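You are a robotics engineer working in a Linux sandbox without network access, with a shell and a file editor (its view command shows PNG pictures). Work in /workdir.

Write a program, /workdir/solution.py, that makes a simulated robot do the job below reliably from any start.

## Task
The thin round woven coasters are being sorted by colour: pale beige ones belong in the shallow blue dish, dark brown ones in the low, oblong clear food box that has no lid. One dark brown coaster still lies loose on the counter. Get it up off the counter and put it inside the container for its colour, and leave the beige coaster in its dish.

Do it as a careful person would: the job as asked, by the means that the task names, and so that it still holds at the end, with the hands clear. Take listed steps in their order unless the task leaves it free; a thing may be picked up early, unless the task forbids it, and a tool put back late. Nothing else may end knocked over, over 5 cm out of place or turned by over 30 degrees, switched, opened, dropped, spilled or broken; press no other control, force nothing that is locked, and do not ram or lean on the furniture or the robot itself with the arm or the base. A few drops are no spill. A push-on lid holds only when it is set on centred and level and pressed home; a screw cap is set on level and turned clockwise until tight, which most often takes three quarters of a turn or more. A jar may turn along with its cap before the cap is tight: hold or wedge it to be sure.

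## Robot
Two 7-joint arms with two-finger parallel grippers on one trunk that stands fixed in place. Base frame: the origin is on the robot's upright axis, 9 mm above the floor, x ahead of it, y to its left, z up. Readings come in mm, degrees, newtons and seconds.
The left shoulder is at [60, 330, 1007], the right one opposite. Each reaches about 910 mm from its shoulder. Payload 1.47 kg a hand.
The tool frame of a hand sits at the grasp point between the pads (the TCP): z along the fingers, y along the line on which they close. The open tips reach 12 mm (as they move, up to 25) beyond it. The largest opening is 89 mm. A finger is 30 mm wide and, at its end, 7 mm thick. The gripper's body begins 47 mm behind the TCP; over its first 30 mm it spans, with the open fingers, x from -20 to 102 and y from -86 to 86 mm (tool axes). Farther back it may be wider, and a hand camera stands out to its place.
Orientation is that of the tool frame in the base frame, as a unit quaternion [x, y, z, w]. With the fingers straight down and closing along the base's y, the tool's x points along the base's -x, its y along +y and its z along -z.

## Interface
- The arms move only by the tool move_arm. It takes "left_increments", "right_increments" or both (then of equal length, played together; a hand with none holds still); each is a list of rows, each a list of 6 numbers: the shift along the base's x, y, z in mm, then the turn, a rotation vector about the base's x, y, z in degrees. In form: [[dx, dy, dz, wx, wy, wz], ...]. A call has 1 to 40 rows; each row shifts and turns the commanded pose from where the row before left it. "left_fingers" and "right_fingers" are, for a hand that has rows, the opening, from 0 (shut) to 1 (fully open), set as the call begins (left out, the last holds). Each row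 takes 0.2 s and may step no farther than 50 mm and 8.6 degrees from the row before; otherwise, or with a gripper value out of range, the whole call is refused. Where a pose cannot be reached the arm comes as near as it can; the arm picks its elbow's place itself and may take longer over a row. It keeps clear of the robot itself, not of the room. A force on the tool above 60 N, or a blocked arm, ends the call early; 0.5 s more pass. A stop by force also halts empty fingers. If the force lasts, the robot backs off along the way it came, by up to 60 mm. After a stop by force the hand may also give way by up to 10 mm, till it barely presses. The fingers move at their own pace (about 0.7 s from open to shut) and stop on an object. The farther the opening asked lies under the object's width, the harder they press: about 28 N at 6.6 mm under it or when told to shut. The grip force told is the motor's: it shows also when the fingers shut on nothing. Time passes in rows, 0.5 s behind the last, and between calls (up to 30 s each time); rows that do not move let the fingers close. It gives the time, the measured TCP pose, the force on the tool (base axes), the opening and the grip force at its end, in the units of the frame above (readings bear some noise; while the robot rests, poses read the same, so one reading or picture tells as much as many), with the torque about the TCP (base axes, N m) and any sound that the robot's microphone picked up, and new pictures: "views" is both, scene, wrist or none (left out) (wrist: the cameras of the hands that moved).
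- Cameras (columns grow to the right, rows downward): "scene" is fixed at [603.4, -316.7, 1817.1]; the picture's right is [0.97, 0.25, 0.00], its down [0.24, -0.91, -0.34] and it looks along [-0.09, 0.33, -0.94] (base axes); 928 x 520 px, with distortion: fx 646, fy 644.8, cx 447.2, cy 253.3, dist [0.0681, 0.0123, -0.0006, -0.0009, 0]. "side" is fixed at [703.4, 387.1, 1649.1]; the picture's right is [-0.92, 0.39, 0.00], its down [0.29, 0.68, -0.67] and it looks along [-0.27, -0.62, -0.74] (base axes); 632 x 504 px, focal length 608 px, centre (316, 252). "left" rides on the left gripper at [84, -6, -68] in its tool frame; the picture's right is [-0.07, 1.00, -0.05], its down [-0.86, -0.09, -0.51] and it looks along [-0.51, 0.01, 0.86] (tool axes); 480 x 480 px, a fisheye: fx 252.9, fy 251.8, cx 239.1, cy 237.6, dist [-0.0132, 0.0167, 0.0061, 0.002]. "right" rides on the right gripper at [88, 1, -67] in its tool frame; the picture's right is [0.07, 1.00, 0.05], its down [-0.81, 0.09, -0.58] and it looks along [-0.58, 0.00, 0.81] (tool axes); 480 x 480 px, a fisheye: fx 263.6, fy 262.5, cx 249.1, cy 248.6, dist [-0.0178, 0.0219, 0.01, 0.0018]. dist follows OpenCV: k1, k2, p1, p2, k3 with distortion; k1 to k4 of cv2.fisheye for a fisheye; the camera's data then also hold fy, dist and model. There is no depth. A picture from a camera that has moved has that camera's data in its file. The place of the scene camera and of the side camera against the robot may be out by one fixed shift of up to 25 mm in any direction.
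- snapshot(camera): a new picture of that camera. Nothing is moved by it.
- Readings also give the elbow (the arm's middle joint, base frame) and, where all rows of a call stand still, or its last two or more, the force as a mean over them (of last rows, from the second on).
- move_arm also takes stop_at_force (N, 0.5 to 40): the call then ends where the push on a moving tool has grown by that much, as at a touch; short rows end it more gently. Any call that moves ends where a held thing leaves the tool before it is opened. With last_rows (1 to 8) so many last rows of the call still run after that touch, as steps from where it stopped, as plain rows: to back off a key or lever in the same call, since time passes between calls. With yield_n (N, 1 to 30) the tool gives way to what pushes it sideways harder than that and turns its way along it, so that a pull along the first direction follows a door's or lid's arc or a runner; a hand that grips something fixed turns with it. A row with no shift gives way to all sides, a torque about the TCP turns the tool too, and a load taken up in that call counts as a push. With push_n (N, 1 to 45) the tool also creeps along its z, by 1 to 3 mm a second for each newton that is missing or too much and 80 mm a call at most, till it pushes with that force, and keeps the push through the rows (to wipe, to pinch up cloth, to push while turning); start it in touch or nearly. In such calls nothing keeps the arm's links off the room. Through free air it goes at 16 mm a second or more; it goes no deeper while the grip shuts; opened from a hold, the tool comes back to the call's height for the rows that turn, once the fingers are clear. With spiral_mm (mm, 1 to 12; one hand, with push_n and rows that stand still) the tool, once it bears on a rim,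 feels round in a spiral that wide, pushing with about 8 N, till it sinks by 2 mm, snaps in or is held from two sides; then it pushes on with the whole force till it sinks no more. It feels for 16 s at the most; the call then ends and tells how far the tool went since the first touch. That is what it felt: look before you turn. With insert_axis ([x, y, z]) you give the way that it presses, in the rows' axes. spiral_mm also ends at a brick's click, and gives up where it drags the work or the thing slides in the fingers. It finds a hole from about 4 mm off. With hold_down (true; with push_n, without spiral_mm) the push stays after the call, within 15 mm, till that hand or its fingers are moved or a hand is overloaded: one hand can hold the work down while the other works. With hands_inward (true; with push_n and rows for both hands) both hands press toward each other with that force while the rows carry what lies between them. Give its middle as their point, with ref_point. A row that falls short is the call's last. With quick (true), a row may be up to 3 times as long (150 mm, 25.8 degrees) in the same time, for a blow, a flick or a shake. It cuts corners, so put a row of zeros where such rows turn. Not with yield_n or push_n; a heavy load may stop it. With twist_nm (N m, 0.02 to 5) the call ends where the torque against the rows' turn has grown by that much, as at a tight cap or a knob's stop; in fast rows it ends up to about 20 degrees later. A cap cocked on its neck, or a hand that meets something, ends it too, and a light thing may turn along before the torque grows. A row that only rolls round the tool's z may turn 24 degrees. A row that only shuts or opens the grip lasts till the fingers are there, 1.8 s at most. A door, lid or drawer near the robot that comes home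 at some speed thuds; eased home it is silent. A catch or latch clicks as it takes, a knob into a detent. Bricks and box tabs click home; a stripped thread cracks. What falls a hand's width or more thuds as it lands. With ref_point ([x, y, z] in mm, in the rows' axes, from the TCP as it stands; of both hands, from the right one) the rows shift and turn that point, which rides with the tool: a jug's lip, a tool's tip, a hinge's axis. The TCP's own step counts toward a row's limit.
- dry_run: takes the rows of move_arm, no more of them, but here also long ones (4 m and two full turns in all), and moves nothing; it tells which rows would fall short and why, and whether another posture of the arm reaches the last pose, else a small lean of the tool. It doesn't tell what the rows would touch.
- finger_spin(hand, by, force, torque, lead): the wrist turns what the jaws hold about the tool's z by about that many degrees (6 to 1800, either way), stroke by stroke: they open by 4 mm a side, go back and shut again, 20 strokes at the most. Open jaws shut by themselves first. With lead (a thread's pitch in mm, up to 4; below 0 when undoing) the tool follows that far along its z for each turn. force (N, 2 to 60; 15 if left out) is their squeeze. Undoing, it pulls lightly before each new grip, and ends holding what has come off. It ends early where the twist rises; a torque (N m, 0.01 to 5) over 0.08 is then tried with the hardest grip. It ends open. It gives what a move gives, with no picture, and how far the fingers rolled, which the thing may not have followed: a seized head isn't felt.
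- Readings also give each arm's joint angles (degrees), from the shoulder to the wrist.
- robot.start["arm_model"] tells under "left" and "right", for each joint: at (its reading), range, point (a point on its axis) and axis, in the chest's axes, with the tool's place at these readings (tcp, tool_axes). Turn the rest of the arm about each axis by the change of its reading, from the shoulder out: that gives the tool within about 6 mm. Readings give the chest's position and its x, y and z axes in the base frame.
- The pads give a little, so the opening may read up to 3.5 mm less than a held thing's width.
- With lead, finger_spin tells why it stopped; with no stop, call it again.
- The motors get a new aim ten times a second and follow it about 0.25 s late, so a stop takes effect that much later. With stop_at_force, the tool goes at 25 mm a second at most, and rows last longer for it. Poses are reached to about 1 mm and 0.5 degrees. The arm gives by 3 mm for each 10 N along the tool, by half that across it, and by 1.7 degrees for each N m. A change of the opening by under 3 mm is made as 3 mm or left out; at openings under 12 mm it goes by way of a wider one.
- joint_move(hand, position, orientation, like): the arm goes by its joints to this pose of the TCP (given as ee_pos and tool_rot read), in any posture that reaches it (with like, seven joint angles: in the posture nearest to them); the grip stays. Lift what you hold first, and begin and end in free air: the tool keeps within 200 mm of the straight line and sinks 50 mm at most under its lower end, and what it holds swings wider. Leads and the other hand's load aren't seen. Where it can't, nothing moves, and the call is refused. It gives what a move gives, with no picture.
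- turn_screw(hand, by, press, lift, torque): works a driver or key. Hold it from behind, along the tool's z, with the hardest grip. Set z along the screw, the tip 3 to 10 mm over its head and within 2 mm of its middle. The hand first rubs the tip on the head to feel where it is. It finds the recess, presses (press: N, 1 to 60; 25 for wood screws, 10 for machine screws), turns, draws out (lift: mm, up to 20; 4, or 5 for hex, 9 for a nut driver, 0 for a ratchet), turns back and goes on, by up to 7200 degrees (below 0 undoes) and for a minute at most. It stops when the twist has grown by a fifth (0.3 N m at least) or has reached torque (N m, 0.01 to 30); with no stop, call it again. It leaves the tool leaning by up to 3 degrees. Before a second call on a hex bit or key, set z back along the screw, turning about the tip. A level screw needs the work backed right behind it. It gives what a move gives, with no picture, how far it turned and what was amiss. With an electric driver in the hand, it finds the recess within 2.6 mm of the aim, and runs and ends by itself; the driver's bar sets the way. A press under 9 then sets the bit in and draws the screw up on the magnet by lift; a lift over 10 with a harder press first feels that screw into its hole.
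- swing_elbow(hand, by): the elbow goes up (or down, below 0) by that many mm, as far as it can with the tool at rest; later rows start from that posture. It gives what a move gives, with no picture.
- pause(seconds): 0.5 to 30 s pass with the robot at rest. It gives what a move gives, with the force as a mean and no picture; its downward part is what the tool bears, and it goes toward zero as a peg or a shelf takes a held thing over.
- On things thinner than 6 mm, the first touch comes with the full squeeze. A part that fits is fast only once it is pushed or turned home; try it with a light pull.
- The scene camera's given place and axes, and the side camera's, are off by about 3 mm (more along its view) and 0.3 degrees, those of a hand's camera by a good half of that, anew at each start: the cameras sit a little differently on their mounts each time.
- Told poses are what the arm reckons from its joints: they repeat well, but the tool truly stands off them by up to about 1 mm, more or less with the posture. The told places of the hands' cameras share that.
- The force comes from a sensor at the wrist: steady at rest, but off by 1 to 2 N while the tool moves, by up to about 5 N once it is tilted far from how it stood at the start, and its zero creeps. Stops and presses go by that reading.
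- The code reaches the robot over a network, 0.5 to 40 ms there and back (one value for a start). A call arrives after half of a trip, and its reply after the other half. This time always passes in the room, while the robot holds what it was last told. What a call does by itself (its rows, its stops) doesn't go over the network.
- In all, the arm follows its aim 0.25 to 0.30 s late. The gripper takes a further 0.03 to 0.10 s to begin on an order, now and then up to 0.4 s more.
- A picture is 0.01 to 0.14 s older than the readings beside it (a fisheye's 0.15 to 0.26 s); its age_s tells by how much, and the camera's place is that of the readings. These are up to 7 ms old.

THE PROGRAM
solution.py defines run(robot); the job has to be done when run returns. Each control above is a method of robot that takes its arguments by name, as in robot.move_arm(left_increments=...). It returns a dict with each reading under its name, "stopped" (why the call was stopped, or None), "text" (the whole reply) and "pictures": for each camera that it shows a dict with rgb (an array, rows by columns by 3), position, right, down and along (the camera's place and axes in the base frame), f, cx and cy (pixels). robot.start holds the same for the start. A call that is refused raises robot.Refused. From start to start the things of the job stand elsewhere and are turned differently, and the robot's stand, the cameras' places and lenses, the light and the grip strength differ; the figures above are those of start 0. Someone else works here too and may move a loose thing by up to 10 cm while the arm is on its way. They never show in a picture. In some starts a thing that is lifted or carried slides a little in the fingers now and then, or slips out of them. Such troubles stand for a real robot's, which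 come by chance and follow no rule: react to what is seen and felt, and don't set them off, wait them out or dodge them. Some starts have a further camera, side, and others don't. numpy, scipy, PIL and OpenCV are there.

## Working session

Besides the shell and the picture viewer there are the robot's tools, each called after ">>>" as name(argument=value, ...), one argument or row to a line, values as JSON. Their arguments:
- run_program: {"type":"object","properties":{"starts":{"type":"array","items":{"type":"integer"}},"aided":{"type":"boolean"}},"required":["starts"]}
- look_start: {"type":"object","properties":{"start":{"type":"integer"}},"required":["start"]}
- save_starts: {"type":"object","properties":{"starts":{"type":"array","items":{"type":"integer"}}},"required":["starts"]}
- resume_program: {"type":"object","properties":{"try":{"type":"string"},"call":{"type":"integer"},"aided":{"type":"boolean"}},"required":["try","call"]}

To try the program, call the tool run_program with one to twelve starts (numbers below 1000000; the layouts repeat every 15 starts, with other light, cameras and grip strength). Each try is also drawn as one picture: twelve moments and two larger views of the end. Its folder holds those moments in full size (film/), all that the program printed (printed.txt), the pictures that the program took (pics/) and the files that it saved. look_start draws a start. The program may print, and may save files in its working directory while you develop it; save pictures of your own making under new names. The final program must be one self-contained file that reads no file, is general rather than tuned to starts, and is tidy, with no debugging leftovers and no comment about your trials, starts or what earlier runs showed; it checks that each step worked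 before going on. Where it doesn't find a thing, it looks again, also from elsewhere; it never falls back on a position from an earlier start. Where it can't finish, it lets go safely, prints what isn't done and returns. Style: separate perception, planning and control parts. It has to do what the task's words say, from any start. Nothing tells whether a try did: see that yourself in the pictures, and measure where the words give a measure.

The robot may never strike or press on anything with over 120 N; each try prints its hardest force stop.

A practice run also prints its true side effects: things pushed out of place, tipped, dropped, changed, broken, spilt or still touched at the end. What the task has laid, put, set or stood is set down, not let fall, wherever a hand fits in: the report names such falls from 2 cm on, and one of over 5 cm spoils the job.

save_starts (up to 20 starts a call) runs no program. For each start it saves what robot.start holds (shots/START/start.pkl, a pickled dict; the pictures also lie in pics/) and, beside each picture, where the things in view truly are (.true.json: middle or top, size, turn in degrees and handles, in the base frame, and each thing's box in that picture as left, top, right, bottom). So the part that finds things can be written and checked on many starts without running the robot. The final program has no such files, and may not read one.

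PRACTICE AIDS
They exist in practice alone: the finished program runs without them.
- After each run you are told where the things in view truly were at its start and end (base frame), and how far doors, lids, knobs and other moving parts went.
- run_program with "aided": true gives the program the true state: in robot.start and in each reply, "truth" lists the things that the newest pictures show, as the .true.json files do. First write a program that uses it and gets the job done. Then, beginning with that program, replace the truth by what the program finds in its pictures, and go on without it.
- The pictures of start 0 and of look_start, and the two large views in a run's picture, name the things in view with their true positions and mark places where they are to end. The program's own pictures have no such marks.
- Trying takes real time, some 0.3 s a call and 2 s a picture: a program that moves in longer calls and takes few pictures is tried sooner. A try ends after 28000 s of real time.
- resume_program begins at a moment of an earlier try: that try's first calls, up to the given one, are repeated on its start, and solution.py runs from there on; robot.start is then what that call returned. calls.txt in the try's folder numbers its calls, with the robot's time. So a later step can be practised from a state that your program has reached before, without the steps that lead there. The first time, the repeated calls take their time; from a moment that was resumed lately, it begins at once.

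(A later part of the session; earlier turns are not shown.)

```bash
cd /workdir && ls && ls dev && wc -l dev/main.py && cat dev/main.py
```

```text
dev
pics
runs
shots
solution.py
start0
build.sh
cam.py
data.py
hook.py
m.py
main.py
mont.py
p1.py
p2.py
pr.sh
scene0.png
scene1.png
sum.py
t1.py
t10.py
t11.py
t12.py
t13.py
t2.py
t3.py
t4.py
t5.py
t6.py
t7.py
t8.py
t9.py
util.py
v.png
v2.png
770 dev/main.py
"""Put the loose dark brown coaster into the clear food box.

The coaster is a shade wider than the open jaws. The fingertips are set on the counter beside
it, slid over it until it wedges between them, and closed on its edge. The hand then lowers it
into the box with the jaws along the box's length.

Lengths are in mm and angles in degrees, in the base frame unless said otherwise.
"""
from dataclasses import dataclass, replace
from functools import cached_property
from itertools import product

import cv2
import numpy as np
from scipy.optimize import least_squares
from scipy.spatial.transform import Rotation

UP = np.array([0.0, 0.0, 1.0])

COASTER_RADIUS, COASTER_THICK = 45.0, 6.0
RING_RADIUS = 31.8                         # the pale ring woven into the coaster's face
BOX_HALF = np.array([80.0, 55.0])          # outside half length and half width
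BOX_HEIGHT, BOX_WALL, BOX_FLOOR, BOX_CORNER = 65.0, 3.0, 4.0, 16.0
DISH_HEIGHT = 35.0

WORK_AREA = (480.0, 1120.0, -500.0, 600.0)  # x from, x to, y from, y to
WORK_HEIGHTS = np.arange(860.0, 1001.0, 35.0)


def heading(angle):
    """Level unit vector(s) at this angle from the base's x."""
    a = np.radians(angle)
    return np.stack([np.cos(a), np.sin(a), np.zeros_like(a)], -1)


def wrapped(angle, period=360.0):
    return (angle + period / 2) % period - period / 2


def apart(a, b):
    """Distance between two points as seen from above."""
    return np.linalg.norm((a - b)[..., :2], axis=-1)


# ------------------------------------------------------------------------------------------
# Perception
# ------------------------------------------------------------------------------------------

@dataclass(frozen=True, eq=False)
class Box:
    """The food box: the middle of its underside, and the heading of its length."""
    centre: np.ndarray
    yaw: float

    @cached_property
    def axes(self):
        return np.column_stack([heading(self.yaw), heading(self.yaw + 90), UP])

    def outside_by(self, points):
        """How far points lie outside the wall as seen from above; below 0 inside."""
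        q = np.abs(((points - self.centre) @ self.axes)[..., :2]) - BOX_HALF + BOX_CORNER
        return np.linalg.norm(np.maximum(q, 0), axis=-1) + np.minimum(q.max(-1), 0) - BOX_CORNER

    def distance(self, points, hollow=False):
        """Distance of points from the box as a block, or from its wall alone."""
        aside = self.outside_by(points)
        if hollow:
            aside = np.maximum(aside, -BOX_WALL - aside)
        above = points[..., 2] - self.centre[2] - BOX_HEIGHT
        return np.hypot(np.maximum(aside, 0), np.maximum(above, 0))

    def holds(self, coaster):
        return self.outside_by(coaster) < -20 and coaster[2] < self.centre[2] + BOX_HEIGHT - 15


class View:
    """A picture with its camera model."""

    def __init__(self, picture):
        self.origin = np.array(picture["position"], float)
        u, _, vt = np.linalg.svd(np.array([picture[k] for k in ("right", "down", "along")], float))
        self.axes = u @ vt
        self.focal = np.array([picture["f"], picture.get("fy", picture["f"])], float)
        self.middle = np.array([picture["cx"], picture["cy"]], float)
        self.fisheye = picture.get("model") == "fisheye"
        self.dist = np.r_[np.array(picture.get("dist", []), float), np.zeros(5)][:5]
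        rgb = np.asarray(picture["rgb"], np.float32) + 8.0
        self.light = np.log(rgb[..., :2].mean(-1))
        self.blueness = np.log(rgb[..., 2] / rgb[..., 0])
        self.redness = np.log(rgb[..., 0] / rgb[..., 1])

    def project(self, points):
        q = (points - self.origin) @ self.axes.T
        k = self.dist
        if self.fisheye:
            r = np.hypot(q[..., 0], q[..., 1]) + 1e-9
            t = np.arctan2(r, q[..., 2])
            xy = q[..., :2] * (t * np.polyval(np.r_[k[3::-1], 1.0], t * t) / r)[..., None]
            seen = t < 1.0
        else:
            x, y = (q[..., i] / np.maximum(q[..., 2], 1.0) for i in (0, 1))
            r2 = x * x + y * y
            gain = 1 + r2 * (k[0] + r2 * (k[1] + r2 * k[4]))
            xy = np.stack([x * gain + 2 * k[2] * x * y + k[3] * (r2 + 2 * x * x),
                           y * gain + k[2] * (r2 + 2 * y * y) + 2 * k[3] * x * y], -1)
            seen = r2 < 2.0
        pixels = xy * self.focal + self.middle
        pixels[~seen] = -10.0
        return pixels.astype(np.float32)

    def sample(self, image, points):
        """The image at a two-dimensional array of points; NaN where they are out of view."""
        return cv2.remap(image, self.project(points), None, cv2.INTER_LINEAR,
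                         borderMode=cv2.BORDER_CONSTANT, borderValue=np.nan)

    def onto_plane(self, points, anchor, normal):
        """Points moved along their lines of sight onto a plane."""
        rays = points - self.origin
        return self.origin + rays * ((anchor - self.origin) @ normal / (rays @ normal))[..., None]

    def pixel_size(self, point):
        return np.linalg.norm(point - self.origin) / self.focal[0]


def area_around(point, half):
    return (point[0] - half, point[0] + half, point[1] - half, point[1] + half)


def plane_grid(area, z, step):
    x, y = np.meshgrid(np.arange(area[0], area[1], step), np.arange(area[2], area[3], step))
    return np.stack([x, y, np.full_like(x, z)], -1)


def disc_spokes(normal, count):
    """Unit vectors all round a normal."""
    first = np.cross([0.0, 1.0, 0.0], normal)
    first /= np.linalg.norm(first)
    turn = np.linspace(0, 2 * np.pi, count, endpoint=False)
    return np.outer(np.cos(turn), first) + np.outer(np.sin(turn), np.cross(normal, first))


def crest(response):
    """For each row: the place of its highest hump, as a fractional index, and its height."""
    response = np.nan_to_num(response, nan=-1.0)
    index, height = np.arange(response.shape[1]), response.max(1)
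    near = np.abs(index - response.argmax(1)[:, None]) <= 8
    weight = np.maximum(response - 0.5 * height[:, None], 0) * near + 1e-9
    return weight @ index / weight.sum(1), height


def fit_ring(view, centre, normal=UP):
    """Fit the coaster's ring near a guess: the middle of its face, and the share that fits."""
    spokes, gap = disc_spokes(normal, 72), 16
    for span in (7.0, 3.0, 2.5):
        radii = RING_RADIUS + 0.25 * np.arange(-4 * span - gap, 4 * span + gap + 1)
        profile = view.sample(np.exp(view.light), centre + spokes[:, None] * radii[:, None])
        profile = cv2.GaussianBlur(profile, (13, 1), 3.0)
        flanks = np.maximum(profile[:, :-2 * gap], profile[:, 2 * gap:])
        place, height = crest(profile[:, gap:-gap] / flanks - 1)
        marks = (centre + spokes * (radii[gap] + 0.25 * place)[:, None])[height > 0.08]
        if len(marks) < 24:
            return centre, 0.0
        fit = least_squares(
            lambda c: np.linalg.norm(view.onto_plane(marks, c, normal) - c, axis=1) - RING_RADIUS,
            centre, loss="cauchy", f_scale=0.5, max_nfev=30)
        centre = fit.x
    return centre, np.sum(np.abs(fit.fun) < max(0.6, 0.5 * view.pixel_size(centre))) / len(spokes)


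def coaster_candidates(view, z, area, step=2.0):
    """Scored places on a level plane that look like a dark disc with a pale ring."""
    r = np.hypot(*np.meshgrid(*[np.arange(-52, 52.1, step)] * 2))
    disc = r < 52
    template = 0.6 * (r > COASTER_RADIUS) + np.exp(-0.5 * ((r - RING_RADIUS) / 2.5) ** 2)
    template = ((template - template[disc].mean()) * disc).astype(np.float32)
    window = (disc / disc.sum()).astype(np.float32)
    grid = plane_grid(area, z, step)
    image = np.nan_to_num(view.sample(view.light, grid) - np.median(view.light))
    image = cv2.GaussianBlur(image, (0, 0), 0.8)
    variance = cv2.filter2D(image * image, -1, window) - cv2.filter2D(image, -1, window) ** 2
    score = cv2.filter2D(image, -1, template) / np.sqrt(
        (np.maximum(variance, 0) + 0.005) * disc.sum() * (template ** 2).sum())
    peaks = (score == cv2.dilate(score, np.ones((15, 15)))) & (score > 0.35)
    return list(zip(score[peaks], grid[peaks]))


def find_coaster(view, heights, area):
    """The middle of the dark coaster's face, or None."""
    candidates = [c for z in heights for c in coaster_candidates(view, z, area)]
    for _, guess in sorted(candidates, key=lambda c: -c[0])[:5]:
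        centre, share = fit_ring(view, guess)
        if share > 0.6:
            return centre
    return None


def box_silhouette(box, eye):
    """Points and outward normals on the box's outline as seen from the eye.

    A wall seen from outside ends at its foot, one seen from inside at its rim.
    """
    points, normals = [], []
    for axis, sign in product((0, 1), (1, -1)):
        normal = sign * box.axes[:, axis]
        middle = box.centre + BOX_HALF[axis] * normal
        if (eye - middle) @ normal < 0:
            middle = middle + BOX_HEIGHT * UP
        along = np.linspace(-1, 1, 24) * (BOX_HALF[1 - axis] - BOX_CORNER)
        points.append(middle + np.outer(along, box.axes[:, 1 - axis]))
        normals.append(np.tile(normal, (len(along), 1)))
    return np.array(points), np.array(normals)


def wall_marks(view, box, span):
    """Where the clear plastic's blue tint ends near each point of the box's outline.

    Gives the points, by wall, and which of them were seen clear of anything dark or vivid.
    """
    points, normals = box_silhouette(box, view.origin)
    gap = int(max(4, 3 * view.pixel_size(box.centre)))
    offsets = 0.5 * np.arange(-2 * span - gap, 2 * span + gap + 1)
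    lines = points.reshape(-1, 1, 3) + normals.reshape(-1, 1, 3) * offsets[:, None]
    blueness, light = (view.sample(cv2.GaussianBlur(image, (0, 0), 1.0), lines)
                       for image in (view.blueness, view.light))
    place, height = crest(blueness[:, :-2 * gap] - blueness[:, 2 * gap:])
    seen = (height > 0.035) & (height < 0.3) & (light.min(1) > np.percentile(np.nan_to_num(light), 70) - 0.7)
    return points + normals * (offsets[gap] + 0.5 * place).reshape(4, -1, 1), seen.reshape(4, -1)


def fit_box(view, box):
    """Fit the box's outline near a guess: the box, and the share of the outline that fits."""
    for span in (8.0, 5.0, 3.0):
        marks, seen = wall_marks(view, box, span)
        if seen.sum() < 24:
            return box, 0.0
        rays = marks[seen] - view.origin

        def misfit(change):
            points = marks[seen] + rays * change[2] / rays[:, 2:]
            return Box(box.centre + change[:3], box.yaw + change[3]).outside_by(points)

        fit = least_squares(lambda change: np.r_[misfit(change), 0.15 * change[2]],
                            np.zeros(4), loss="cauchy", f_scale=1.0, max_nfev=30)
        box = Box(box.centre + fit.x[:3], box.yaw + fit.x[3])
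    return box, np.sum(np.abs(fit.fun[:-1]) < max(1.5, view.pixel_size(box.centre))) / seen.size


def box_candidates(view, z, area, step=2.5):
    """Places and headings, best first, where four edges enclose a paler, bluer patch."""
    middle = np.array([np.mean(area[:2]), np.mean(area[2:])])
    half = np.hypot(area[1] - area[0], area[3] - area[2]) / 2 + 100
    grid = plane_grid(area_around(middle, half), z, step)
    vivid = np.abs(view.blueness - np.median(view.blueness)) > 0.5
    blueness = np.where(vivid, np.nan, view.blueness).astype(np.float32)
    levels = [cv2.GaussianBlur(view.sample(blueness, grid + h * UP), (0, 0), 1.0)
              for h in (0, BOX_HEIGHT)]
    size = len(grid)
    along = np.arange(size) * step - half
    found = []
    for yaw in range(0, 180, 6):
        turn = cv2.getRotationMatrix2D((half / step, half / step), yaw, 1.0)
        turned = [cv2.warpAffine(level, turn, (size, size), borderValue=np.nan) for level in levels]
        eye = turn[:, :2] @ (view.origin[:2] - middle)
        walls = []
        for axis in (0, 1):
            length = int(2 * (BOX_HALF[1 - axis] - BOX_CORNER) / step)
            drops = [np.roll(level, 2, 1 - axis) - np.roll(level, -2, 1 - axis) for level in turned]
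            foot, rim = (cv2.blur(np.nan_to_num(np.clip(drop, -0.1, 0.1)),
                                  (length, 1) if axis else (1, length)) for drop in drops)
            for sign in (1, -1):
                from_outside = np.expand_dims(sign * (eye[axis] - along) > 0, axis)
                walls.append(np.roll(sign * np.where(from_outside, foot, rim),
                                     -sign * round(BOX_HALF[axis] / step), 1 - axis))
        places = np.stack(np.meshgrid(along, along), -1) @ turn[:, :2] + middle
        within = np.all((places > area[::2]) & (places < area[1::2]), axis=-1)
        score = (np.mean(walls, 0) + np.min(walls, 0)) * within
        best = np.unravel_index(score.argmax(), score.shape)
        found.append((score[best], Box(np.r_[places[best], z], float(yaw))))
    return [box for _, box in sorted(found, key=lambda f: -f[0])]


def find_box(view, z, area):
    """The box standing at height z and the share of its outline that fits, or (None, 0)."""
    fits = [fit_box(view, guess) for guess in box_candidates(view, z, area)[:5]]
    box, share = max(fits, key=lambda fit: fit[1] * (abs(fit[0].centre[2] - z) < 30))
    return (box, share) if share > 0.5 and abs(box.centre[2] - z) < 30 else (None, 0.0)


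class Clutter:
    """What else stands on the counter, as maps of the distance to it."""
    STEP = 4.0

    def __init__(self, views, counter, coaster, box):
        self.counter = counter
        grid = plane_grid(WORK_AREA, counter, self.STEP)
        bare, red, blue = (np.zeros(grid.shape[:2], bool) for _ in range(3))
        for view in views:
            light, blueness, redness = (self.against_counter(view, image, grid, coaster, box)
                                        for image in (view.light, view.blueness, view.redness))
            lit = light > -0.6
            bare |= lit & (np.abs(redness) < 0.1) & (blueness > -0.2) & (blueness < 0.06)
            red |= redness > 0.18
            blue |= blueness > 0.5
        on_counter = np.cumsum(bare, axis=1) * self.STEP > 100
        to_dish = self.distance_map(blue, 3)
        unknown = (on_counter & ~bare & (to_dish > 50) & (apart(grid, coaster) > COASTER_RADIUS + 25)
                   & (box.outside_by(grid) > 35))
        self.maps = {"dish": to_dish, "tall": self.distance_map(unknown & red, 7),
                     "doubtful": self.distance_map(unknown, 9)}

    @staticmethod
    def against_counter(view, image, grid, coaster, box):
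        """A colour channel on the grid, less its usual value round the coaster and the box."""
        values = view.sample(cv2.GaussianBlur(image, (0, 0), 1.5), grid)
        usual = values[(np.minimum(apart(grid, coaster), apart(grid, box.centre)) < 220)
< truncated lines 353-481 >
...asp.to_tool(face), UP @ grasp.rotation


class Planner:
    """Chooses grasps, releases and routes for one state of the counter."""

    def __init__(self, box, clutter, counter):
        self.box, self.clutter, self.counter = box, clutter, counter

    def room(self, poses):
        """The open hand's least distance from the clutter seen, and from what may be there."""
        points = np.vstack([pose.to_base(HAND) for pose in poses])
        dish, tall, doubtful = (self.clutter.distance(kind, points).min()
                                for kind in ("dish", "tall", "doubtful"))
        return min(dish, tall), doubtful

    def above(self, hand, pose, load=FINGERS):
        """The pose at travelling height over a low one, leaning outward if the arm needs that."""
        outward = heading(bearing(hand, pose.seat) - pose.yaw)
        for lean in (0, 3, 6, 9, 12):
            high = replace(pose, pitch=pose.pitch + lean * outward[0], roll=pose.roll + lean * outward[1])
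            lowest = high.to_base(np.vstack([FINGERS, load]))[:, 2].min()
            high = high.shifted((self.counter + HOVER - lowest) * UP)
            if spare_reach(hand, high) > LEAST_REACH + 5:
                break
        return high

    def merit(self, hand, poses):
        """How well an arm can work at these poses, coming from above; None if it can't."""
        reach = min(spare_reach(hand, pose) for pose in poses)
        twist = abs(poses[0].yaw - bearing(hand, poses[0].seat))
        if reach < LEAST_REACH or twist > MOST_TWIST:
            return None
        room, doubtful = self.room(poses + [self.above(hand, poses[0])])
        if room < LEAST_ROOM:
            return None
        return min(room, 25) + 0.4 * min(doubtful, 20) + 0.1 * min(reach, 45) - 0.03 * twist

    def grasps(self, hand, coaster):
        """Scored poses at which the fingertips come down beside the coaster."""
        middle, found = np.r_[coaster[:2], self.counter], []
        for twist, pitch in product(np.arange(-120.0, 121.0, 12.0), PITCHES):
            yaw = bearing(hand, middle) + twist
            stroke = [Pose(middle + d * heading(yaw), yaw, pitch) for d in (LEAD_IN, -PUSH_THROUGH)]
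            merit = self.merit(hand, stroke)
            if merit is None:
                continue
            room = min(self.box.distance(pose.to_base(HAND)).min() for pose in stroke)
            if room >= LEAST_ROOM:
                found.append((merit + min(room, 20) - 0.05 * abs(pitch - 15), stroke[0]))
        return found

    def lowered(self, pose, face, normal):
        """The hand, turned as in this pose, centred low in the box with the coaster it holds.

        Gives a score that weighs the play to the walls against the gap to the floor, and the pose.
        """
        pose = replace(pose, seat=self.box.centre)
        entering = pose.to_base(np.vstack([FINGERS, coaster_edge(face, normal)]))
        everything = np.vstack([entering, pose.to_base(HAND)])
        local = (entering - self.box.centre) @ self.box.axes
        found = []
        for gap in np.arange(1.0, 20.0, 1.5):
            lift = BOX_FLOOR + gap - local[:, 2].min()
            fall = pose.to_base(face)[2] + lift - self.box.centre[2] - BOX_FLOOR - COASTER_THICK
            inside = local[local[:, 2] + lift < BOX_HEIGHT + 2, :2]
            shift = self.box.axes @ np.r_[-(inside.min(0) + inside.max(0)) / 2, lift]
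            play = self.box.distance(everything + shift, hollow=True).min()
            if play >= LEAST_PLAY and fall <= MOST_FALL:
                found.append((min(play, 6.5) - 0.4 * fall, pose.shifted(shift)))
        return max(found, key=lambda f: f[0], default=None)

    def releases(self, hand, held=None):
        """Scored poses at which to let go in the box; the coaster is level unless told."""
        facing, found = bearing(hand, self.box.centre), []
        for side, pitch, roll in product((90, -90), PITCHES, (0.0, 4.0, 8.0, 14.0, 20.0, 26.0)):
            twist = wrapped(self.box.yaw + side - facing)
            pose = Pose(self.box.centre, facing + twist, pitch, -np.sign(twist) * roll)
            if spare_reach(hand, pose) < LEAST_REACH or abs(twist) > MOST_TWIST:
                continue
            low = self.lowered(pose, *(held or seated_coaster(pose)))
            merit = self.merit(hand, [low[1]]) if low else None
            if merit is not None:
                found.append((merit + 3 * low[0], low[1]))
        return found

    def transfer(self, coaster, hand_in_use):
        """The best (hand, grasp, release), or None."""
        found = []
        for hand in SHOULDERS:
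            releases = self.releases(hand)
            grasps = self.grasps(hand, coaster) if releases else []
            for (first, grasp), (second, release) in product(grasps, releases):
                tilt = abs(release.pitch - grasp.pitch)
                if tilt <= 20:
                    score = (first + second - 0.1 * tilt - 0.02 * abs(release.yaw - grasp.yaw)
                             + 6 * (hand == hand_in_use))
                    found.append((score, (hand, grasp, release)))
        return max(found, key=lambda f: f[0])[1] if found else None

    def route(self, start, goal):
        """Waypoints to the goal, bowed towards the robot where tall things call for it."""
        def room(path):
            poses = [a.towards(b, share) for a, b in zip([start] + path, path)
                     for share in np.linspace(0, 1, 9)]
            return min(20, self.room(poses)[0], self.room([start, goal])[0] - 2)

        middle = start.towards(goal, 0.5)
        return max([[goal]] + [[middle.shifted([-bow, 0, 0]), goal] for bow in (40, 80, 120)], key=room)


# ------------------------------------------------------------------------------------------
# Control
# ------------------------------------------------------------------------------------------

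OPEN, PINCH = 1.0, 0.88                    # finger openings


class Arm:
    """One arm with its gripper and camera."""

    def __init__(self, robot, hand):
        self.robot, self.hand, self.reading = robot, hand, robot.start
        model = robot.start["arm_model"][hand]
        self.twist_sign = -np.sign(np.dot(model["axis"][6], model["tool_axes"][2]))

    def read(self, name):
        return self.reading[f"{self.hand}_{name}"]

    @property
    def pose(self):
        tcp = np.array(self.read("ee_pos"), float)
        near_yaw = bearing(self.hand, tcp) + self.twist_sign * self.read("joint angles")[6]
        return Pose.of_tool(tcp, Rotation.from_quat(self.read("tool_rot")).as_matrix(), near_yaw)

    @property
    def holding(self):
        return self.read("width") > 82 and self.read("finger_force") > 6

    def play(self, rows, **options):
        self.reading = self.robot.move_arm(
            **{f"{self.hand}_increments": np.asarray(rows, float).tolist()}, **options)

    def move(self, goal, step=30.0, guard=None):
        """Go straight to the goal, stopping at a push of guard newtons; tells if it got there."""
        start = self.pose
        turn = abs(goal.yaw - start.yaw) + abs(goal.pitch - start.pitch) + abs(goal.roll - start.roll)
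        count = int(max(np.linalg.norm(goal.seat - start.seat) / step, turn / 8)) + 1
        poses = [start.towards(goal, share) for share in np.linspace(0, 1, count + 1)]
        rows = [np.r_[b.tcp - a.tcp, Rotation.from_matrix(b.rotation @ a.rotation.T).as_rotvec(degrees=True)]
                for a, b in zip(poses, poses[1:])]
        for first in range(0, count, 40):
            self.play(rows[first:first + 40], **({"stop_at_force": guard} if guard else {}))
            aim = poses[min(first + 40, count)]
            if (self.reading["stopped"] or np.linalg.norm(self.pose.seat - aim.seat) > 4
                    or self.pose.angle_to(aim) > 3):
                return False
        return True

    def set_fingers(self, opening):
        self.play(np.zeros((3, 6)), **{f"{self.hand}_fingers": opening})

    def look(self):
        self.play(np.zeros((1, 6)), views="wrist")
        return View(self.reading["pictures"][self.hand])


class Job:
    """What is known of the counter, and the steps of the job."""
    ROUNDS = 14

    def __init__(self, robot):
        self.robot = robot
        self.arms = {hand: Arm(robot, hand) for hand in SHOULDERS}
        self.arm = None                    # the arm that is out over the counter
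        self.coaster = self.box = self.clutter = self.counter = None
        self.box_inspected = False

    @property
    def planner(self):
        return Planner(self.box, self.clutter, self.counter)

    # Moving about

    def travel(self, goal, load=FINGERS):
        """Rise to travelling height and go to the goal; tells if the hand got there."""
        arm = self.arm
        high = self.planner.above(arm.hand, arm.pose, load)
        if arm.pose.seat[2] < high.seat[2] - 8 and not arm.move(high, step=12):
            return False
        step = 20 if arm.holding else 30
        return all(arm.move(pose, step) for pose in self.planner.route(arm.pose, goal))

    def withdraw(self):
        if self.arm:
            self.travel(rest_pose(self.arm.hand))
        self.arm = None

    def use(self, hand):
        if self.arm is not self.arms[hand]:
            self.withdraw()
            self.arm = self.arms[hand]

    # Looking

    def fixed_views(self):
        return [View(self.robot.snapshot(camera=name)["pictures"][name])
                for name in ("scene", "side") if name in self.robot.start["pictures"]]

    def survey(self):
        """Look over the whole counter, from other places if need be, until both things are found."""
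        self.withdraw()
        for swing in (0.0, 20.0, -20.0):
            for hand, arm in self.arms.items():
                arm.move(rest_pose(hand, swing))
            views = [arm.look() for arm in self.arms.values()] + self.fixed_views()
            heights = WORK_HEIGHTS if self.counter is None else self.counter + np.array([8.0, 45.0])
            sightings = (find_coaster(view, heights, WORK_AREA) for view in views)
            self.coaster = next((seen for seen in sightings if seen is not None), None)
            if self.coaster is None:
                continue
            if self.counter is None:
                self.counter = self.coaster[2] - COASTER_THICK
            self.box, _ = max((find_box(view, self.counter, WORK_AREA) for view in views),
                              key=lambda found: found[1])
            self.box_inspected = False
            if self.box is not None:
                self.clutter = Clutter(views[:3], self.counter, self.coaster, self.box)
                return True
        return False

    def spot_coaster(self, view, near):
        self.coaster = find_coaster(view, self.counter + np.array([8.0, 35.0]), area_around(near, 220))

    def inspect_box(self):
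        """Measure the box from close by; gives the view."""
        self.travel(lookout(self.arm.hand, self.box.centre, self.counter))
        view = self.arm.look()
        self.box, _ = find_box(view, self.counter, area_around(self.box.centre, 130))
        self.box_inspected = self.box is not None
        return view

    # Handling

    def pick(self, grasp):
        """Wedge the coaster between the fingertips and pinch it; tells if it is held."""
        arm, planned, forward = self.arm, self.coaster, heading(grasp.yaw)
        if not self.travel(self.planner.above(arm.hand, grasp)):
            return False
        self.spot_coaster(arm.look(), planned)
        if self.coaster is None or apart(self.coaster, planned) > 8:
            return False
        grasp = replace(grasp, seat=self.coaster - COASTER_THICK * UP + LEAD_IN * forward)
        if not (arm.move(grasp.shifted(10 * UP), guard=4)
                and not arm.move(grasp.shifted(-10 * UP), step=2, guard=3)):
            return False
        touch = arm.pose
        seen, share = fit_ring(arm.look(), self.coaster)
        if share < 0.5 or apart(seen, self.coaster) > 7 or abs(touch.seat[2] + COASTER_THICK - seen[2]) > 7:
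            return False
        self.counter = touch.seat[2]
        arm.move(touch.shifted(0.9 * UP))
        arm.move(replace(grasp, seat=seen - PUSH_THROUGH * forward).at_height(self.counter + 0.9), step=4)
        arm.set_fingers(PINCH)
        return arm.holding

    def place(self, grasp, release):
        """Carry the coaster over the box, line it up by sight, lower it and let go."""
        arm = self.arm
        face, normal = seated_coaster(grasp)
        if not self.travel(self.planner.above(arm.hand, release, coaster_edge(face, normal)),
                           coaster_edge(face, normal)) or not arm.holding:
            return False
        view = arm.look()
        box, shares = fit_box(view, replace(self.box, centre=np.r_[self.box.centre[:2], self.counter]))
        seen, share = fit_ring(view, arm.pose.to_base(face), arm.pose.rotation @ normal)
        self.box, face = box, arm.pose.to_tool(seen)
        low = self.planner.lowered(replace(release, yaw=release.yaw + wrapped(box.yaw + 90 - release.yaw, 180)),
                                   face, normal)
        if low is None:
            return False
        release = low[1]
        if not (arm.move(self.planner.above(arm.hand, release, coaster_edge(face, normal)), step=10)
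                and arm.move(release, guard=4)):
            return False
        arm.look()
        arm.set_fingers(OPEN)
        return True

    def let_go(self):
        if self.arm.holding:
            self.arm.move(self.arm.pose.at_height(self.counter), guard=3)
        self.arm.set_fingers(OPEN)

    def carry_out(self):
        """Do the job; gives what is left undone, or None."""
        for _ in range(self.ROUNDS):
            if (self.coaster is None or self.box is None) and not self.survey():
                return "the dark coaster or the food box can't be found"
            if self.box.holds(self.coaster):
                return None
            plan = self.planner.transfer(self.coaster, self.arm and self.arm.hand)
            if plan is None:
                return "no plan"
            hand, grasp, release = plan
            self.use(hand)
            if not self.box_inspected:
                self.inspect_box()
            elif self.pick(grasp):
                placed = self.place(grasp, release)
                self.let_go()
                near = self.arm.pose.seat
                if placed:
                    self.spot_coaster(self.inspect_box(), near)
                else:
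                    self.travel(lookout(hand, near, self.counter))
                    self.spot_coaster(self.arm.look(), near)
            else:
                self.let_go()
        return "the coaster is not in the box"


def run(robot):
    job = Job(robot)
    undone = job.carry_out()
    job.withdraw()
    print(f"Not done: {undone}." if undone else "The dark coaster lies in the food box.")
```

```bash
cd /workdir && cat dev/hook.py && cat dev/build.sh && cat dev/sum.py && cat dev/data.py && tail -50 solution.py && ls runs
```

```text
# ---- development hook (not part of the final program)
import json as _json, time as _time, pickle as _pickle
np.set_printoptions(precision=1, suppress=True)
_log = []
_file = open('trace.txt', 'w')
def _out(*a): print(*a, file=_file, flush=True)
_state = {"truth": None, "t": 0}
def _fmt(x):
    if isinstance(x, Box): return f"Box{np.round(x.centre,1)} {x.yaw:.1f}"
    if isinstance(x, Pose): return f"Pose{np.round(x.seat,1)} y{x.yaw:.0f} p{x.pitch:.0f} r{x.roll:.0f}"
    if isinstance(x, (tuple, list)): return "(" + ", ".join(_fmt(y) for y in x) + ")"
    if isinstance(x, np.ndarray): return str(np.round(x, 2).tolist()) if x.size < 6 else "arr"
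    if isinstance(x, (float, np.floating)): return f"{x:.2f}"
    if isinstance(x, View): return "view"
    return str(x)
_depth = [0]
def _trace(owner, name, args=False, nested=False):
    f = owner[name] if isinstance(owner, dict) else getattr(owner, name)
    def g(*a, **k):
        t = _time.process_time()
        _depth[0] += 0 if nested else 1
        r = f(*a, **k)
        _depth[0] -= 0 if nested else 1
        if _depth[0] == 0:
            _out(f"{_state['t']:6.1f} {name}", _fmt(a[1:]) + str(k or '') if args else "", "->", _fmt(r), f"[{_time.process_time()-t:.2f}s]")
        return r
    if isinstance(owner, dict): owner[name] = g
    else: setattr(owner, name, g)
for _n in ("find_coaster", "find_box", "fit_box", "fit_ring", "find_bare_face", "fit_held"):
    if _n in globals(): _trace(globals(), _n)
for _n in ("transfer", "lowered", "releases_best", "drag", "release"):
    if hasattr(Planner, _n): _trace(Planner, _n)
for _n in ("pick", "place", "survey", "drag", "let_go"):
    if hasattr(Job, _n): _trace(Job, _n, nested=True)
_trace(Arm, "move", args=True, nested=True)
class _Spy:
    def __init__(s, robot):
        s.robot = robot; s.start = robot.start; s.Refused = robot.Refused; s.n = 0
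    def note(s, r):
        s.n += 1; _state["t"] = r.get("time", _state["t"])
        if r.get("stopped"): _out("       STOP", r["stopped"][:140])
        if "out of reach" in r.get("text", ""): _out("       REACH", r["text"][:300])
        if r.get("pictures"):
            t = r.get("truth") or []
            if isinstance(t, dict): t = t.get("things", [])
            for x in t:
                if x["name"] == "foodbox": _out("       true box", x["top"], x["yaw"])
                if x["name"] == "woven coaster" and x["centre"][1] < 330: _out("       true coaster", x["centre"], "tilt", x["tilt"])
            _log.append({k: v for k, v in r.items() if k != "text"})
        return r
    def move_arm(s, **k):
        r = s.note(s.robot.move_arm(**k))
        for h in ("left", "right"):
            if h + "_fingers" in k: _out("       fingers", k[h + "_fingers"], r[h + "_width"], r[h + "_finger_force"])
        return r
    def snapshot(s, **k): return s.note(s.robot.snapshot(**k))
_run = run
def run(robot):
    try: _run(_Spy(robot))
    finally: _pickle.dump(_log, open("log.pkl", "wb"))
cat dev/main.py dev/hook.py > solution.py
import sys,glob,re,ast,numpy as np
for d in sorted((x for a in sys.argv[1:] for x in glob.glob(f'runs/{a}_start*')),key=lambda x:(x[:8],int(x.split('start')[1]))):
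    L=open(d+'/trace.txt').read().split('\n'); n=int(d.split('start')[1].split('_')[0])
    C=[];B=[];ev=[]
    for l in L:
        if 'true coaster' in l: C.append(ast.literal_eval(l[l.index('['):l.index(']')+1]))
        if 'true box' in l: B.append(ast.literal_eval(l[l.index('['):l.index(']')+1]))
        if re.search(r' (pick|place|survey|drag) ',l): w=l.split(); ev.append(w[1]+('' if 'True' in l else '!'))
        if 'STOP' in l and 'as much as was asked' not in l: ev.append('STOP:'+l.split(':',1)[-1][:40])
        if 'REACH' in l: ev.append('REACH')
    mv=''
    if C:
        low=[c for c in C if abs(c[2]-C[0][2])<2]; p=low[0]
        for c in low:
            if np.hypot(c[0]-p[0],c[1]-p[1])>12: mv+=f' coaster{p[:2]}->{c[:2]}'; p=c
        db=np.subtract(B[-1],B[0])[:2]
        if np.hypot(*db)>0.5: mv+=f' BOX{db}'
        mv+=f' end{np.subtract(C[-1],B[-1])}'
    hands=[l.split('(')[1].split(',')[0] for l in L if ' transfer ' in l and '(' in l]
    print(d[5:],f'L{n%15}',hands[-1] if hands else '',' '.join(ev),mv,'|',open(d+'/printed.txt').read().strip()[-45:] if 'lies in' not in open(d+'/printed.txt').read() else '')
import pickle,glob,numpy as np,sys
sys.path.insert(0,'/workdir/dev')
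import main as M
from scipy.spatial.transform import Rotation
def items(pats):
    for d in sorted(x for a in pats for x in glob.glob(f'/workdir/runs/{a}_start*')):
        try: log=pickle.load(open(d+'/log.pkl','rb'))
        except Exception: continue
        for k,r in enumerate(log[:14]):
            t=r.get('truth') or []
            if isinstance(t,dict): t=t.get('things',[])
            b=[x for x in t if x['name']=='foodbox']; c=[x for x in t if x['name']=='woven coaster' and x['centre'][1]<330]
            for cam,p in r['pictures'].items():
                pose=None
                if cam in('left','right'):
                    pose=M.Pose.of_tool(np.array(r[cam+'_ee_pos']),Rotation.from_quat(r[cam+'_tool_rot']).as_matrix(),0)
                yield dict(run=d.split('/')[-1],k=k,cam=cam,pic=p,pose=pose,held=pose is not None and r[cam+'_finger_force']>6,
                  box=M.Box(np.array(b[0]['top'])-[0,0,4],b[0]['yaw']) if b else None,coaster=c[0] if c else None)

    def let_go(self):
        if self.arm.holding:
            self.arm.move(self.arm.pose.at_height(self.counter), guard=3)
        self.arm.set_fingers(OPEN)

    def carry_out(self):
        """Do the job; gives what is left undone, or None."""
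        for _ in range(self.ROUNDS):
            if (self.coaster is None or self.box is None) and not self.survey():
                return "the dark coaster or the food box can't be found"
            if self.box.holds(self.coaster):
                return None
            plan = self.planner.transfer(self.coaster, self.arm and self.arm.hand)
            if plan is None:
                return "no plan"
            hand, grasp, release = plan
            self.use(hand)
            if not self.box_inspected:
                self.inspect_box()
            elif self.pick(grasp):
                placed = self.place(grasp, release)
                self.let_go()
                near = self.arm.pose.seat
                if placed:
                    self.spot_coaster(self.inspect_box(), near)
                else:
                    self.travel(lookout(hand, near, self.counter))
                    self.spot_coaster(self.arm.look(), near)
            else:
                self.let_go()
        return "the coaster is not in the box"


def run(robot):
    job = Job(robot)
    undone = job.carry_out()
    job.withdraw()
    print(f"Not done: {undone}." if undone else "The dark coaster lies in the food box.")


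def run(robot):
    robot.start.setdefault("arm_model", {h: {"axis": [[0,0,s]]*7, "tool_axes": [[0,0,-1]]*3} for h, s in (("left",1),("right",-1))})
    L, R = Arm(robot, "left"), Arm(robot, "right")
    print(L.holding, L.pose)
    L.move(Pose(np.array([650, 100, 1150.]), -50, 40), step=20)
    L.move(Pose(np.array([650, 60, 1200.]), -70, 80), step=20)
    print(L.holding, L.pose)
    R.move(Pose(np.array([560, -200, 1100.]), 70, 90))
    R.look()
002_start1
003_start1
004_start1
004_start12
004_start14
004_start17
004_start19
004_start2
004_start4
004_start8
005_start1
005_start2
005_start32
005_start33
005_start34
005_start35
005_start38
005_start42
005_start44
005_start47
005_start49
005_start8
006_start8
007_start42
007_start44
007_start53
007_start8
010_start1
010_start10
010_start11
010_start3
011_start0
011_start12
011_start13
011_start14
011_start15
011_start2
011_start4
011_start5
011_start6
011_start7
011_start8
011_start9
012_start16
012_start17
012_start18
012_start19
012_start20
012_start21
012_start22
012_start23
012_start24
012_start25
012_start26
012_start44
```

```bash
cd /workdir && sed -n 345,490p dev/main.py
```

```text
LEAST_REACH, LEAST_ROOM, LEAST_PLAY, MOST_FALL, MOST_TWIST = 10.0, 6.0, 3.0, 30.0, 130.0


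def block(x, y, z, step):
    """Points that fill a block with these ranges."""
    ticks = [np.linspace(low, high, int(np.ceil((high - low) / step)) + 1) for low, high in (x, y, z)]
    return np.stack(np.meshgrid(*ticks), -1).reshape(-1, 3)


FINGERS = np.array([[x, side * np.interp(height, *FINGER_HALF_SPAN), SEAT[2] - height] for x, side, height
                    in product((-15.5, 0, 15.5), (1, -1), np.arange(0, 90, 2.0))])
HAND = np.vstack([FINGERS,
                  block((-20, 20), (-55, 55), (-77, -47), 10),       # palm
                  block((64, 104), (-24, 24), (-110, -47), 10),      # camera
                  block((-45, 45), (-55, 55), (-250, -90), 30)])     # wrist


@dataclass(frozen=True, eq=False)
class Pose:
    """A hand's pose. Its camera points along yaw, and its fingers lean that way by pitch."""
    seat: np.ndarray
    yaw: float
    pitch: float
    roll: float = 0.0

    DOWNWARD = np.diag([1.0, -1.0, -1.0])

    @classmethod
    def of_tool(cls, tcp, rotation, near_yaw):
        yaw, roll, pitch = Rotation.from_matrix(rotation @ cls.DOWNWARD).as_euler("ZXY", degrees=True)
        return cls(tcp + rotation @ SEAT, near_yaw + wrapped(yaw - near_yaw), -pitch, roll)

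    @cached_property
    def rotation(self):
        turn = Rotation.from_euler("ZXY", [self.yaw, self.roll, -self.pitch], degrees=True)
        return turn.as_matrix() @ self.DOWNWARD

    @property
    def tcp(self):
        return self.seat - self.rotation @ SEAT

    def to_base(self, points):
        return self.tcp + points @ self.rotation.T

    def to_tool(self, points):
        return (points - self.tcp) @ self.rotation

    def shifted(self, shift):
        return replace(self, seat=self.seat + shift)

    def at_height(self, z):
        return replace(self, seat=np.r_[self.seat[:2], z])

    def towards(self, other, share):
        return Pose(*(a + share * (b - a) for a, b in zip(
            (self.seat, self.yaw, self.pitch, self.roll), (other.seat, other.yaw, other.pitch, other.roll))))

    def angle_to(self, other):
        return np.degrees(Rotation.from_matrix(other.rotation @ self.rotation.T).magnitude())


def bearing(hand, point):
    """Heading of a point from that hand's shoulder."""
    x, y, _ = point - SHOULDERS[hand]
    return np.degrees(np.arctan2(y, x))


def spare_reach(hand, pose):
    """How much farther the arm could stretch at this pose."""
    axis = pose.rotation[:, 2]
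    arm = SHOULDERS[hand] - (pose.tcp - TOOL_LENGTH * axis)
    along = arm @ axis
    return ARM_LENGTH - np.hypot(np.linalg.norm(arm - along * axis) - WRIST_OFFSET, along)


def rest_pose(hand, swing=0.0):
    """In front of the shoulder and clear of the counter, with the camera overlooking it."""
    return Pose(SHOULDERS[hand] + 370 * heading(swing) + 200 * UP, swing, 55.0)


def lookout(hand, point, counter):
    """A pose with the camera over the point, or as near to that as the arm reaches."""
    yaw = bearing(hand, point)
    for back, pitch in product(np.arange(60.0, 400.0, 30.0), (20.0, 30.0, 40.0)):
        pose = Pose(point - back * heading(yaw), yaw, pitch).at_height(counter + HOVER + 25)
        if spare_reach(hand, pose) > 20:
            return pose
    return rest_pose(hand)


def coaster_edge(face, normal=UP):
    """Points on both edges of a coaster whose face has this middle."""
    edge = face + COASTER_RADIUS * disc_spokes(normal, 36)
    return np.vstack([edge, edge - COASTER_THICK * normal])


def seated_coaster(grasp):
    """Where a coaster taken at this pose sits in the tool frame: its face's middle and normal."""
    face = grasp.seat - 5 * heading(grasp.yaw) + (COASTER_THICK - 1) * UP
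    return grasp.to_tool(face), UP @ grasp.rotation


class Planner:
    """Chooses grasps, releases and routes for one state of the counter."""

    def __init__(self, box, clutter, counter):
        self.box, self.clutter, self.counter = box, clutter, counter

    def room(self, poses):
        """The open hand's least distance from the clutter seen, and from what may be there."""
        points = np.vstack([pose.to_base(HAND) for pose in poses])
        dish, tall, doubtful = (self.clutter.distance(kind, points).min()
                                for kind in ("dish", "tall", "doubtful"))
        return min(dish, tall), doubtful

    def above(self, hand, pose, load=FINGERS):
        """The pose at travelling height over a low one, leaning outward if the arm needs that."""
        outward = heading(bearing(hand, pose.seat) - pose.yaw)
        for lean in (0, 3, 6, 9, 12):
            high = replace(pose, pitch=pose.pitch + lean * outward[0], roll=pose.roll + lean * outward[1])
            lowest = high.to_base(np.vstack([FINGERS, load]))[:, 2].min()
            high = high.shifted((self.counter + HOVER - lowest) * UP)
            if spare_reach(hand, high) > LEAST_REACH + 5:
                break
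        return high

    def merit(self, hand, poses):
        """How well an arm can work at these poses, coming from above; None if it can't."""
        reach = min(spare_reach(hand, pose) for pose in poses)
        twist = abs(poses[0].yaw - bearing(hand, poses[0].seat))
        if reach < LEAST_REACH or twist > MOST_TWIST:
            return None
        room, doubtful = self.room(poses + [self.above(hand, poses[0])])
        if room < LEAST_ROOM:
            return None
        return min(room, 25) + 0.4 * min(doubtful, 20) + 0.1 * min(reach, 45) - 0.03 * twist

    def grasps(self, hand, coaster):
        """Scored poses at which the fingertips come down beside the coaster."""
        middle, found = np.r_[coaster[:2], self.counter], []
        for twist, pitch in product(np.arange(-120.0, 121.0, 12.0), PITCHES):
            yaw = bearing(hand, middle) + twist
            stroke = [Pose(middle + d * heading(yaw), yaw, pitch) for d in (LEAD_IN, -PUSH_THROUGH)]
            merit = self.merit(hand, stroke)
            if merit is None:
                continue
```

>>> resume_program(
  try="011_start12",
  call=17,
  aided=true,
)

```text
start 12: the program ran to its end; ended at 50 s after 4 calls; force stops 0; side effects: coaster tipped; coaster is still touched; picture: runs/013_start12/film.png
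truly, at the start (base frame, mm): woven coaster middle [625.0, 212.0, 932.0], turned -180.0 degrees; foodbox top [624.0, -13.0, 933.0], turned -150.0 degrees; food box middle [624.0, -13.0, 961.0], turned -150.0 degrees
truly, at the end (base frame, mm): woven coaster middle [650.0, 60.0, 1205.0], turned 142.0 degrees; foodbox top [624.0, -13.0, 933.0], turned -150.0 degrees; food box middle [624.0, -13.0, 961.0], turned -150.0 degrees; tall tub lid middle [939.0, 171.0, 1205.0], turned -59.0 degrees; tall plastic tub middle [939.0, 171.0, 1065.0], turned -59.0 degrees; annatto tub lid middle [1007.0, -30.0, 1200.0], turned -87.0 degrees; annatto tub middle [1007.0, -30.0, 1172.0], turned -87.0 degrees; storage box lid middle [1011.0, -124.0, 1143.0], turned -87.0 degrees
truly, parts that move: back left burner knob turns from 0 (shut) to 180 (open) degrees: 0 at the start, 0 to 0 on the way, 0 at the end; igniter button slides from 0 (shut) to 4 (open) mm: -0 at the start, -0 to -0 on the way, -0 at the end
True Pose(seat=array([ 619.47537077,  212.92733385, 1013.36943618]), yaw=np.float64(-11.526419914409649), pitch=np.float64(10.036813557779531), roll=np.float64(-0.025102304749535946))
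True Pose(seat=array([ 650.32349039,   59.58790256, 1200.41933415]), yaw=np.float64(-70.04355703336259), pitch=np.float64(80.4634722766632), roll=np.float64(-0.24476513262061605))
```

```bash
cd /workdir && ls runs/013_start12 runs/013_start12/pics && sed -n 325,346p dev/main.py
```

```text
runs/013_start12:
calls.txt
film
film.png
pics
printed.txt
solution.py

runs/013_start12/pics:
029_right.json
029_right.png
        cells = np.clip(cells, 0, np.array(self.maps[kind].shape[::-1]) - 1)
        aside = self.maps[kind][cells[..., 1], cells[..., 0]]
        height = points[..., 2] - self.counter
        if kind == "dish":
            return np.hypot(aside, np.maximum(height - DISH_HEIGHT, 0))
        return aside - 0.1 * height            # a tall container may widen towards its top


# ------------------------------------------------------------------------------------------
# Planning
# ------------------------------------------------------------------------------------------

SHOULDERS = {"left": np.array([60.0, 330.0, 1007.0]), "right": np.array([60.0, -330.0, 1007.0])}
TOOL_LENGTH, WRIST_OFFSET, ARM_LENGTH = 247.0, 76.0, 649.0
SEAT = np.array([-15.0, 0.0, 12.0])        # tool frame: between the corners that take the coaster
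FINGER_HALF_SPAN = ((0, 21, 41, 51, 61, 70), (52, 59, 59, 69, 77, 86))   # by height over the tips

HOVER = BOX_HEIGHT + 18.0                  # the lowest point over the counter while travelling
LEAD_IN, PUSH_THROUGH = 28.0, 5.0          # the seat's stroke before and past the coaster's middle
PITCHES = np.arange(0.0, 46.0, 5.0)
LEAST_REACH, LEAST_ROOM, LEAST_PLAY, MOST_FALL, MOST_TWIST = 10.0, 6.0, 3.0, 30.0, 130.0
```

View /workdir/runs/013_start12/pics/029_right.png

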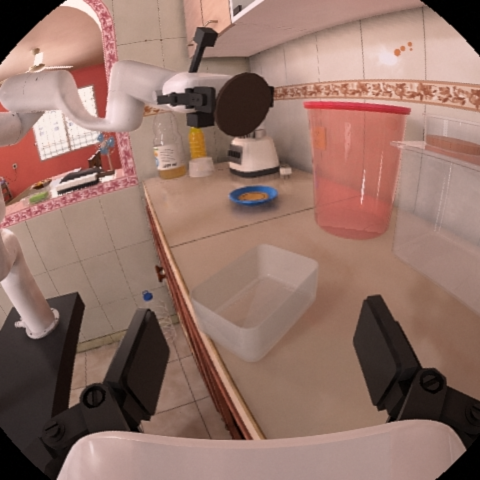

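```bash
cd /workdir && sed -n 305,326p dev/main.py
```

```text
        to_dish = self.distance_map(blue, 3)
        unknown = (on_counter & ~bare & (to_dish > 50) & (apart(grid, coaster) > COASTER_RADIUS + 25)
                   & (box.outside_by(grid) > 35))
        self.maps = {"dish": to_dish, "tall": self.distance_map(unknown & red, 7),
                     "doubtful": self.distance_map(unknown, 9)}

    @staticmethod
    def against_counter(view, image, grid, coaster, box):
        """A colour channel on the grid, less its usual value round the coaster and the box."""
        values = view.sample(cv2.GaussianBlur(image, (0, 0), 1.5), grid)
        usual = values[(np.minimum(apart(grid, coaster), apart(grid, box.centre)) < 220)
                       & np.isfinite(values)]
        return values - (np.median(usual) if len(usual) else np.nan)

    def distance_map(self, mask, least):
        mask = cv2.morphologyEx(mask.astype(np.uint8), cv2.MORPH_OPEN, np.ones((least, least)))
        return np.minimum(cv2.distanceTransform(1 - mask, cv2.DIST_L2, 5), 1000) * self.STEP

    def distance(self, kind, points):
        cells = np.rint((points[..., :2] - WORK_AREA[::2]) / self.STEP).astype(int)
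        cells = np.clip(cells, 0, np.array(self.maps[kind].shape[::-1]) - 1)
        aside = self.maps[kind][cells[..., 1], cells[..., 0]]
```

```bash
cd /workdir && python3 -c "
from PIL import Image
import numpy as np
im=Image.open('runs/013_start12/pics/029_right.png').crop((190,55,300,155)).resize((880,800),Image.LANCZOS)
a=np.asarray(im.convert('RGB')).astype(float); a=255*(a/255)**0.55
Image.fromarray(a.astype('uint8')).save('dev/v.png')"
```

```text
(no output)
```

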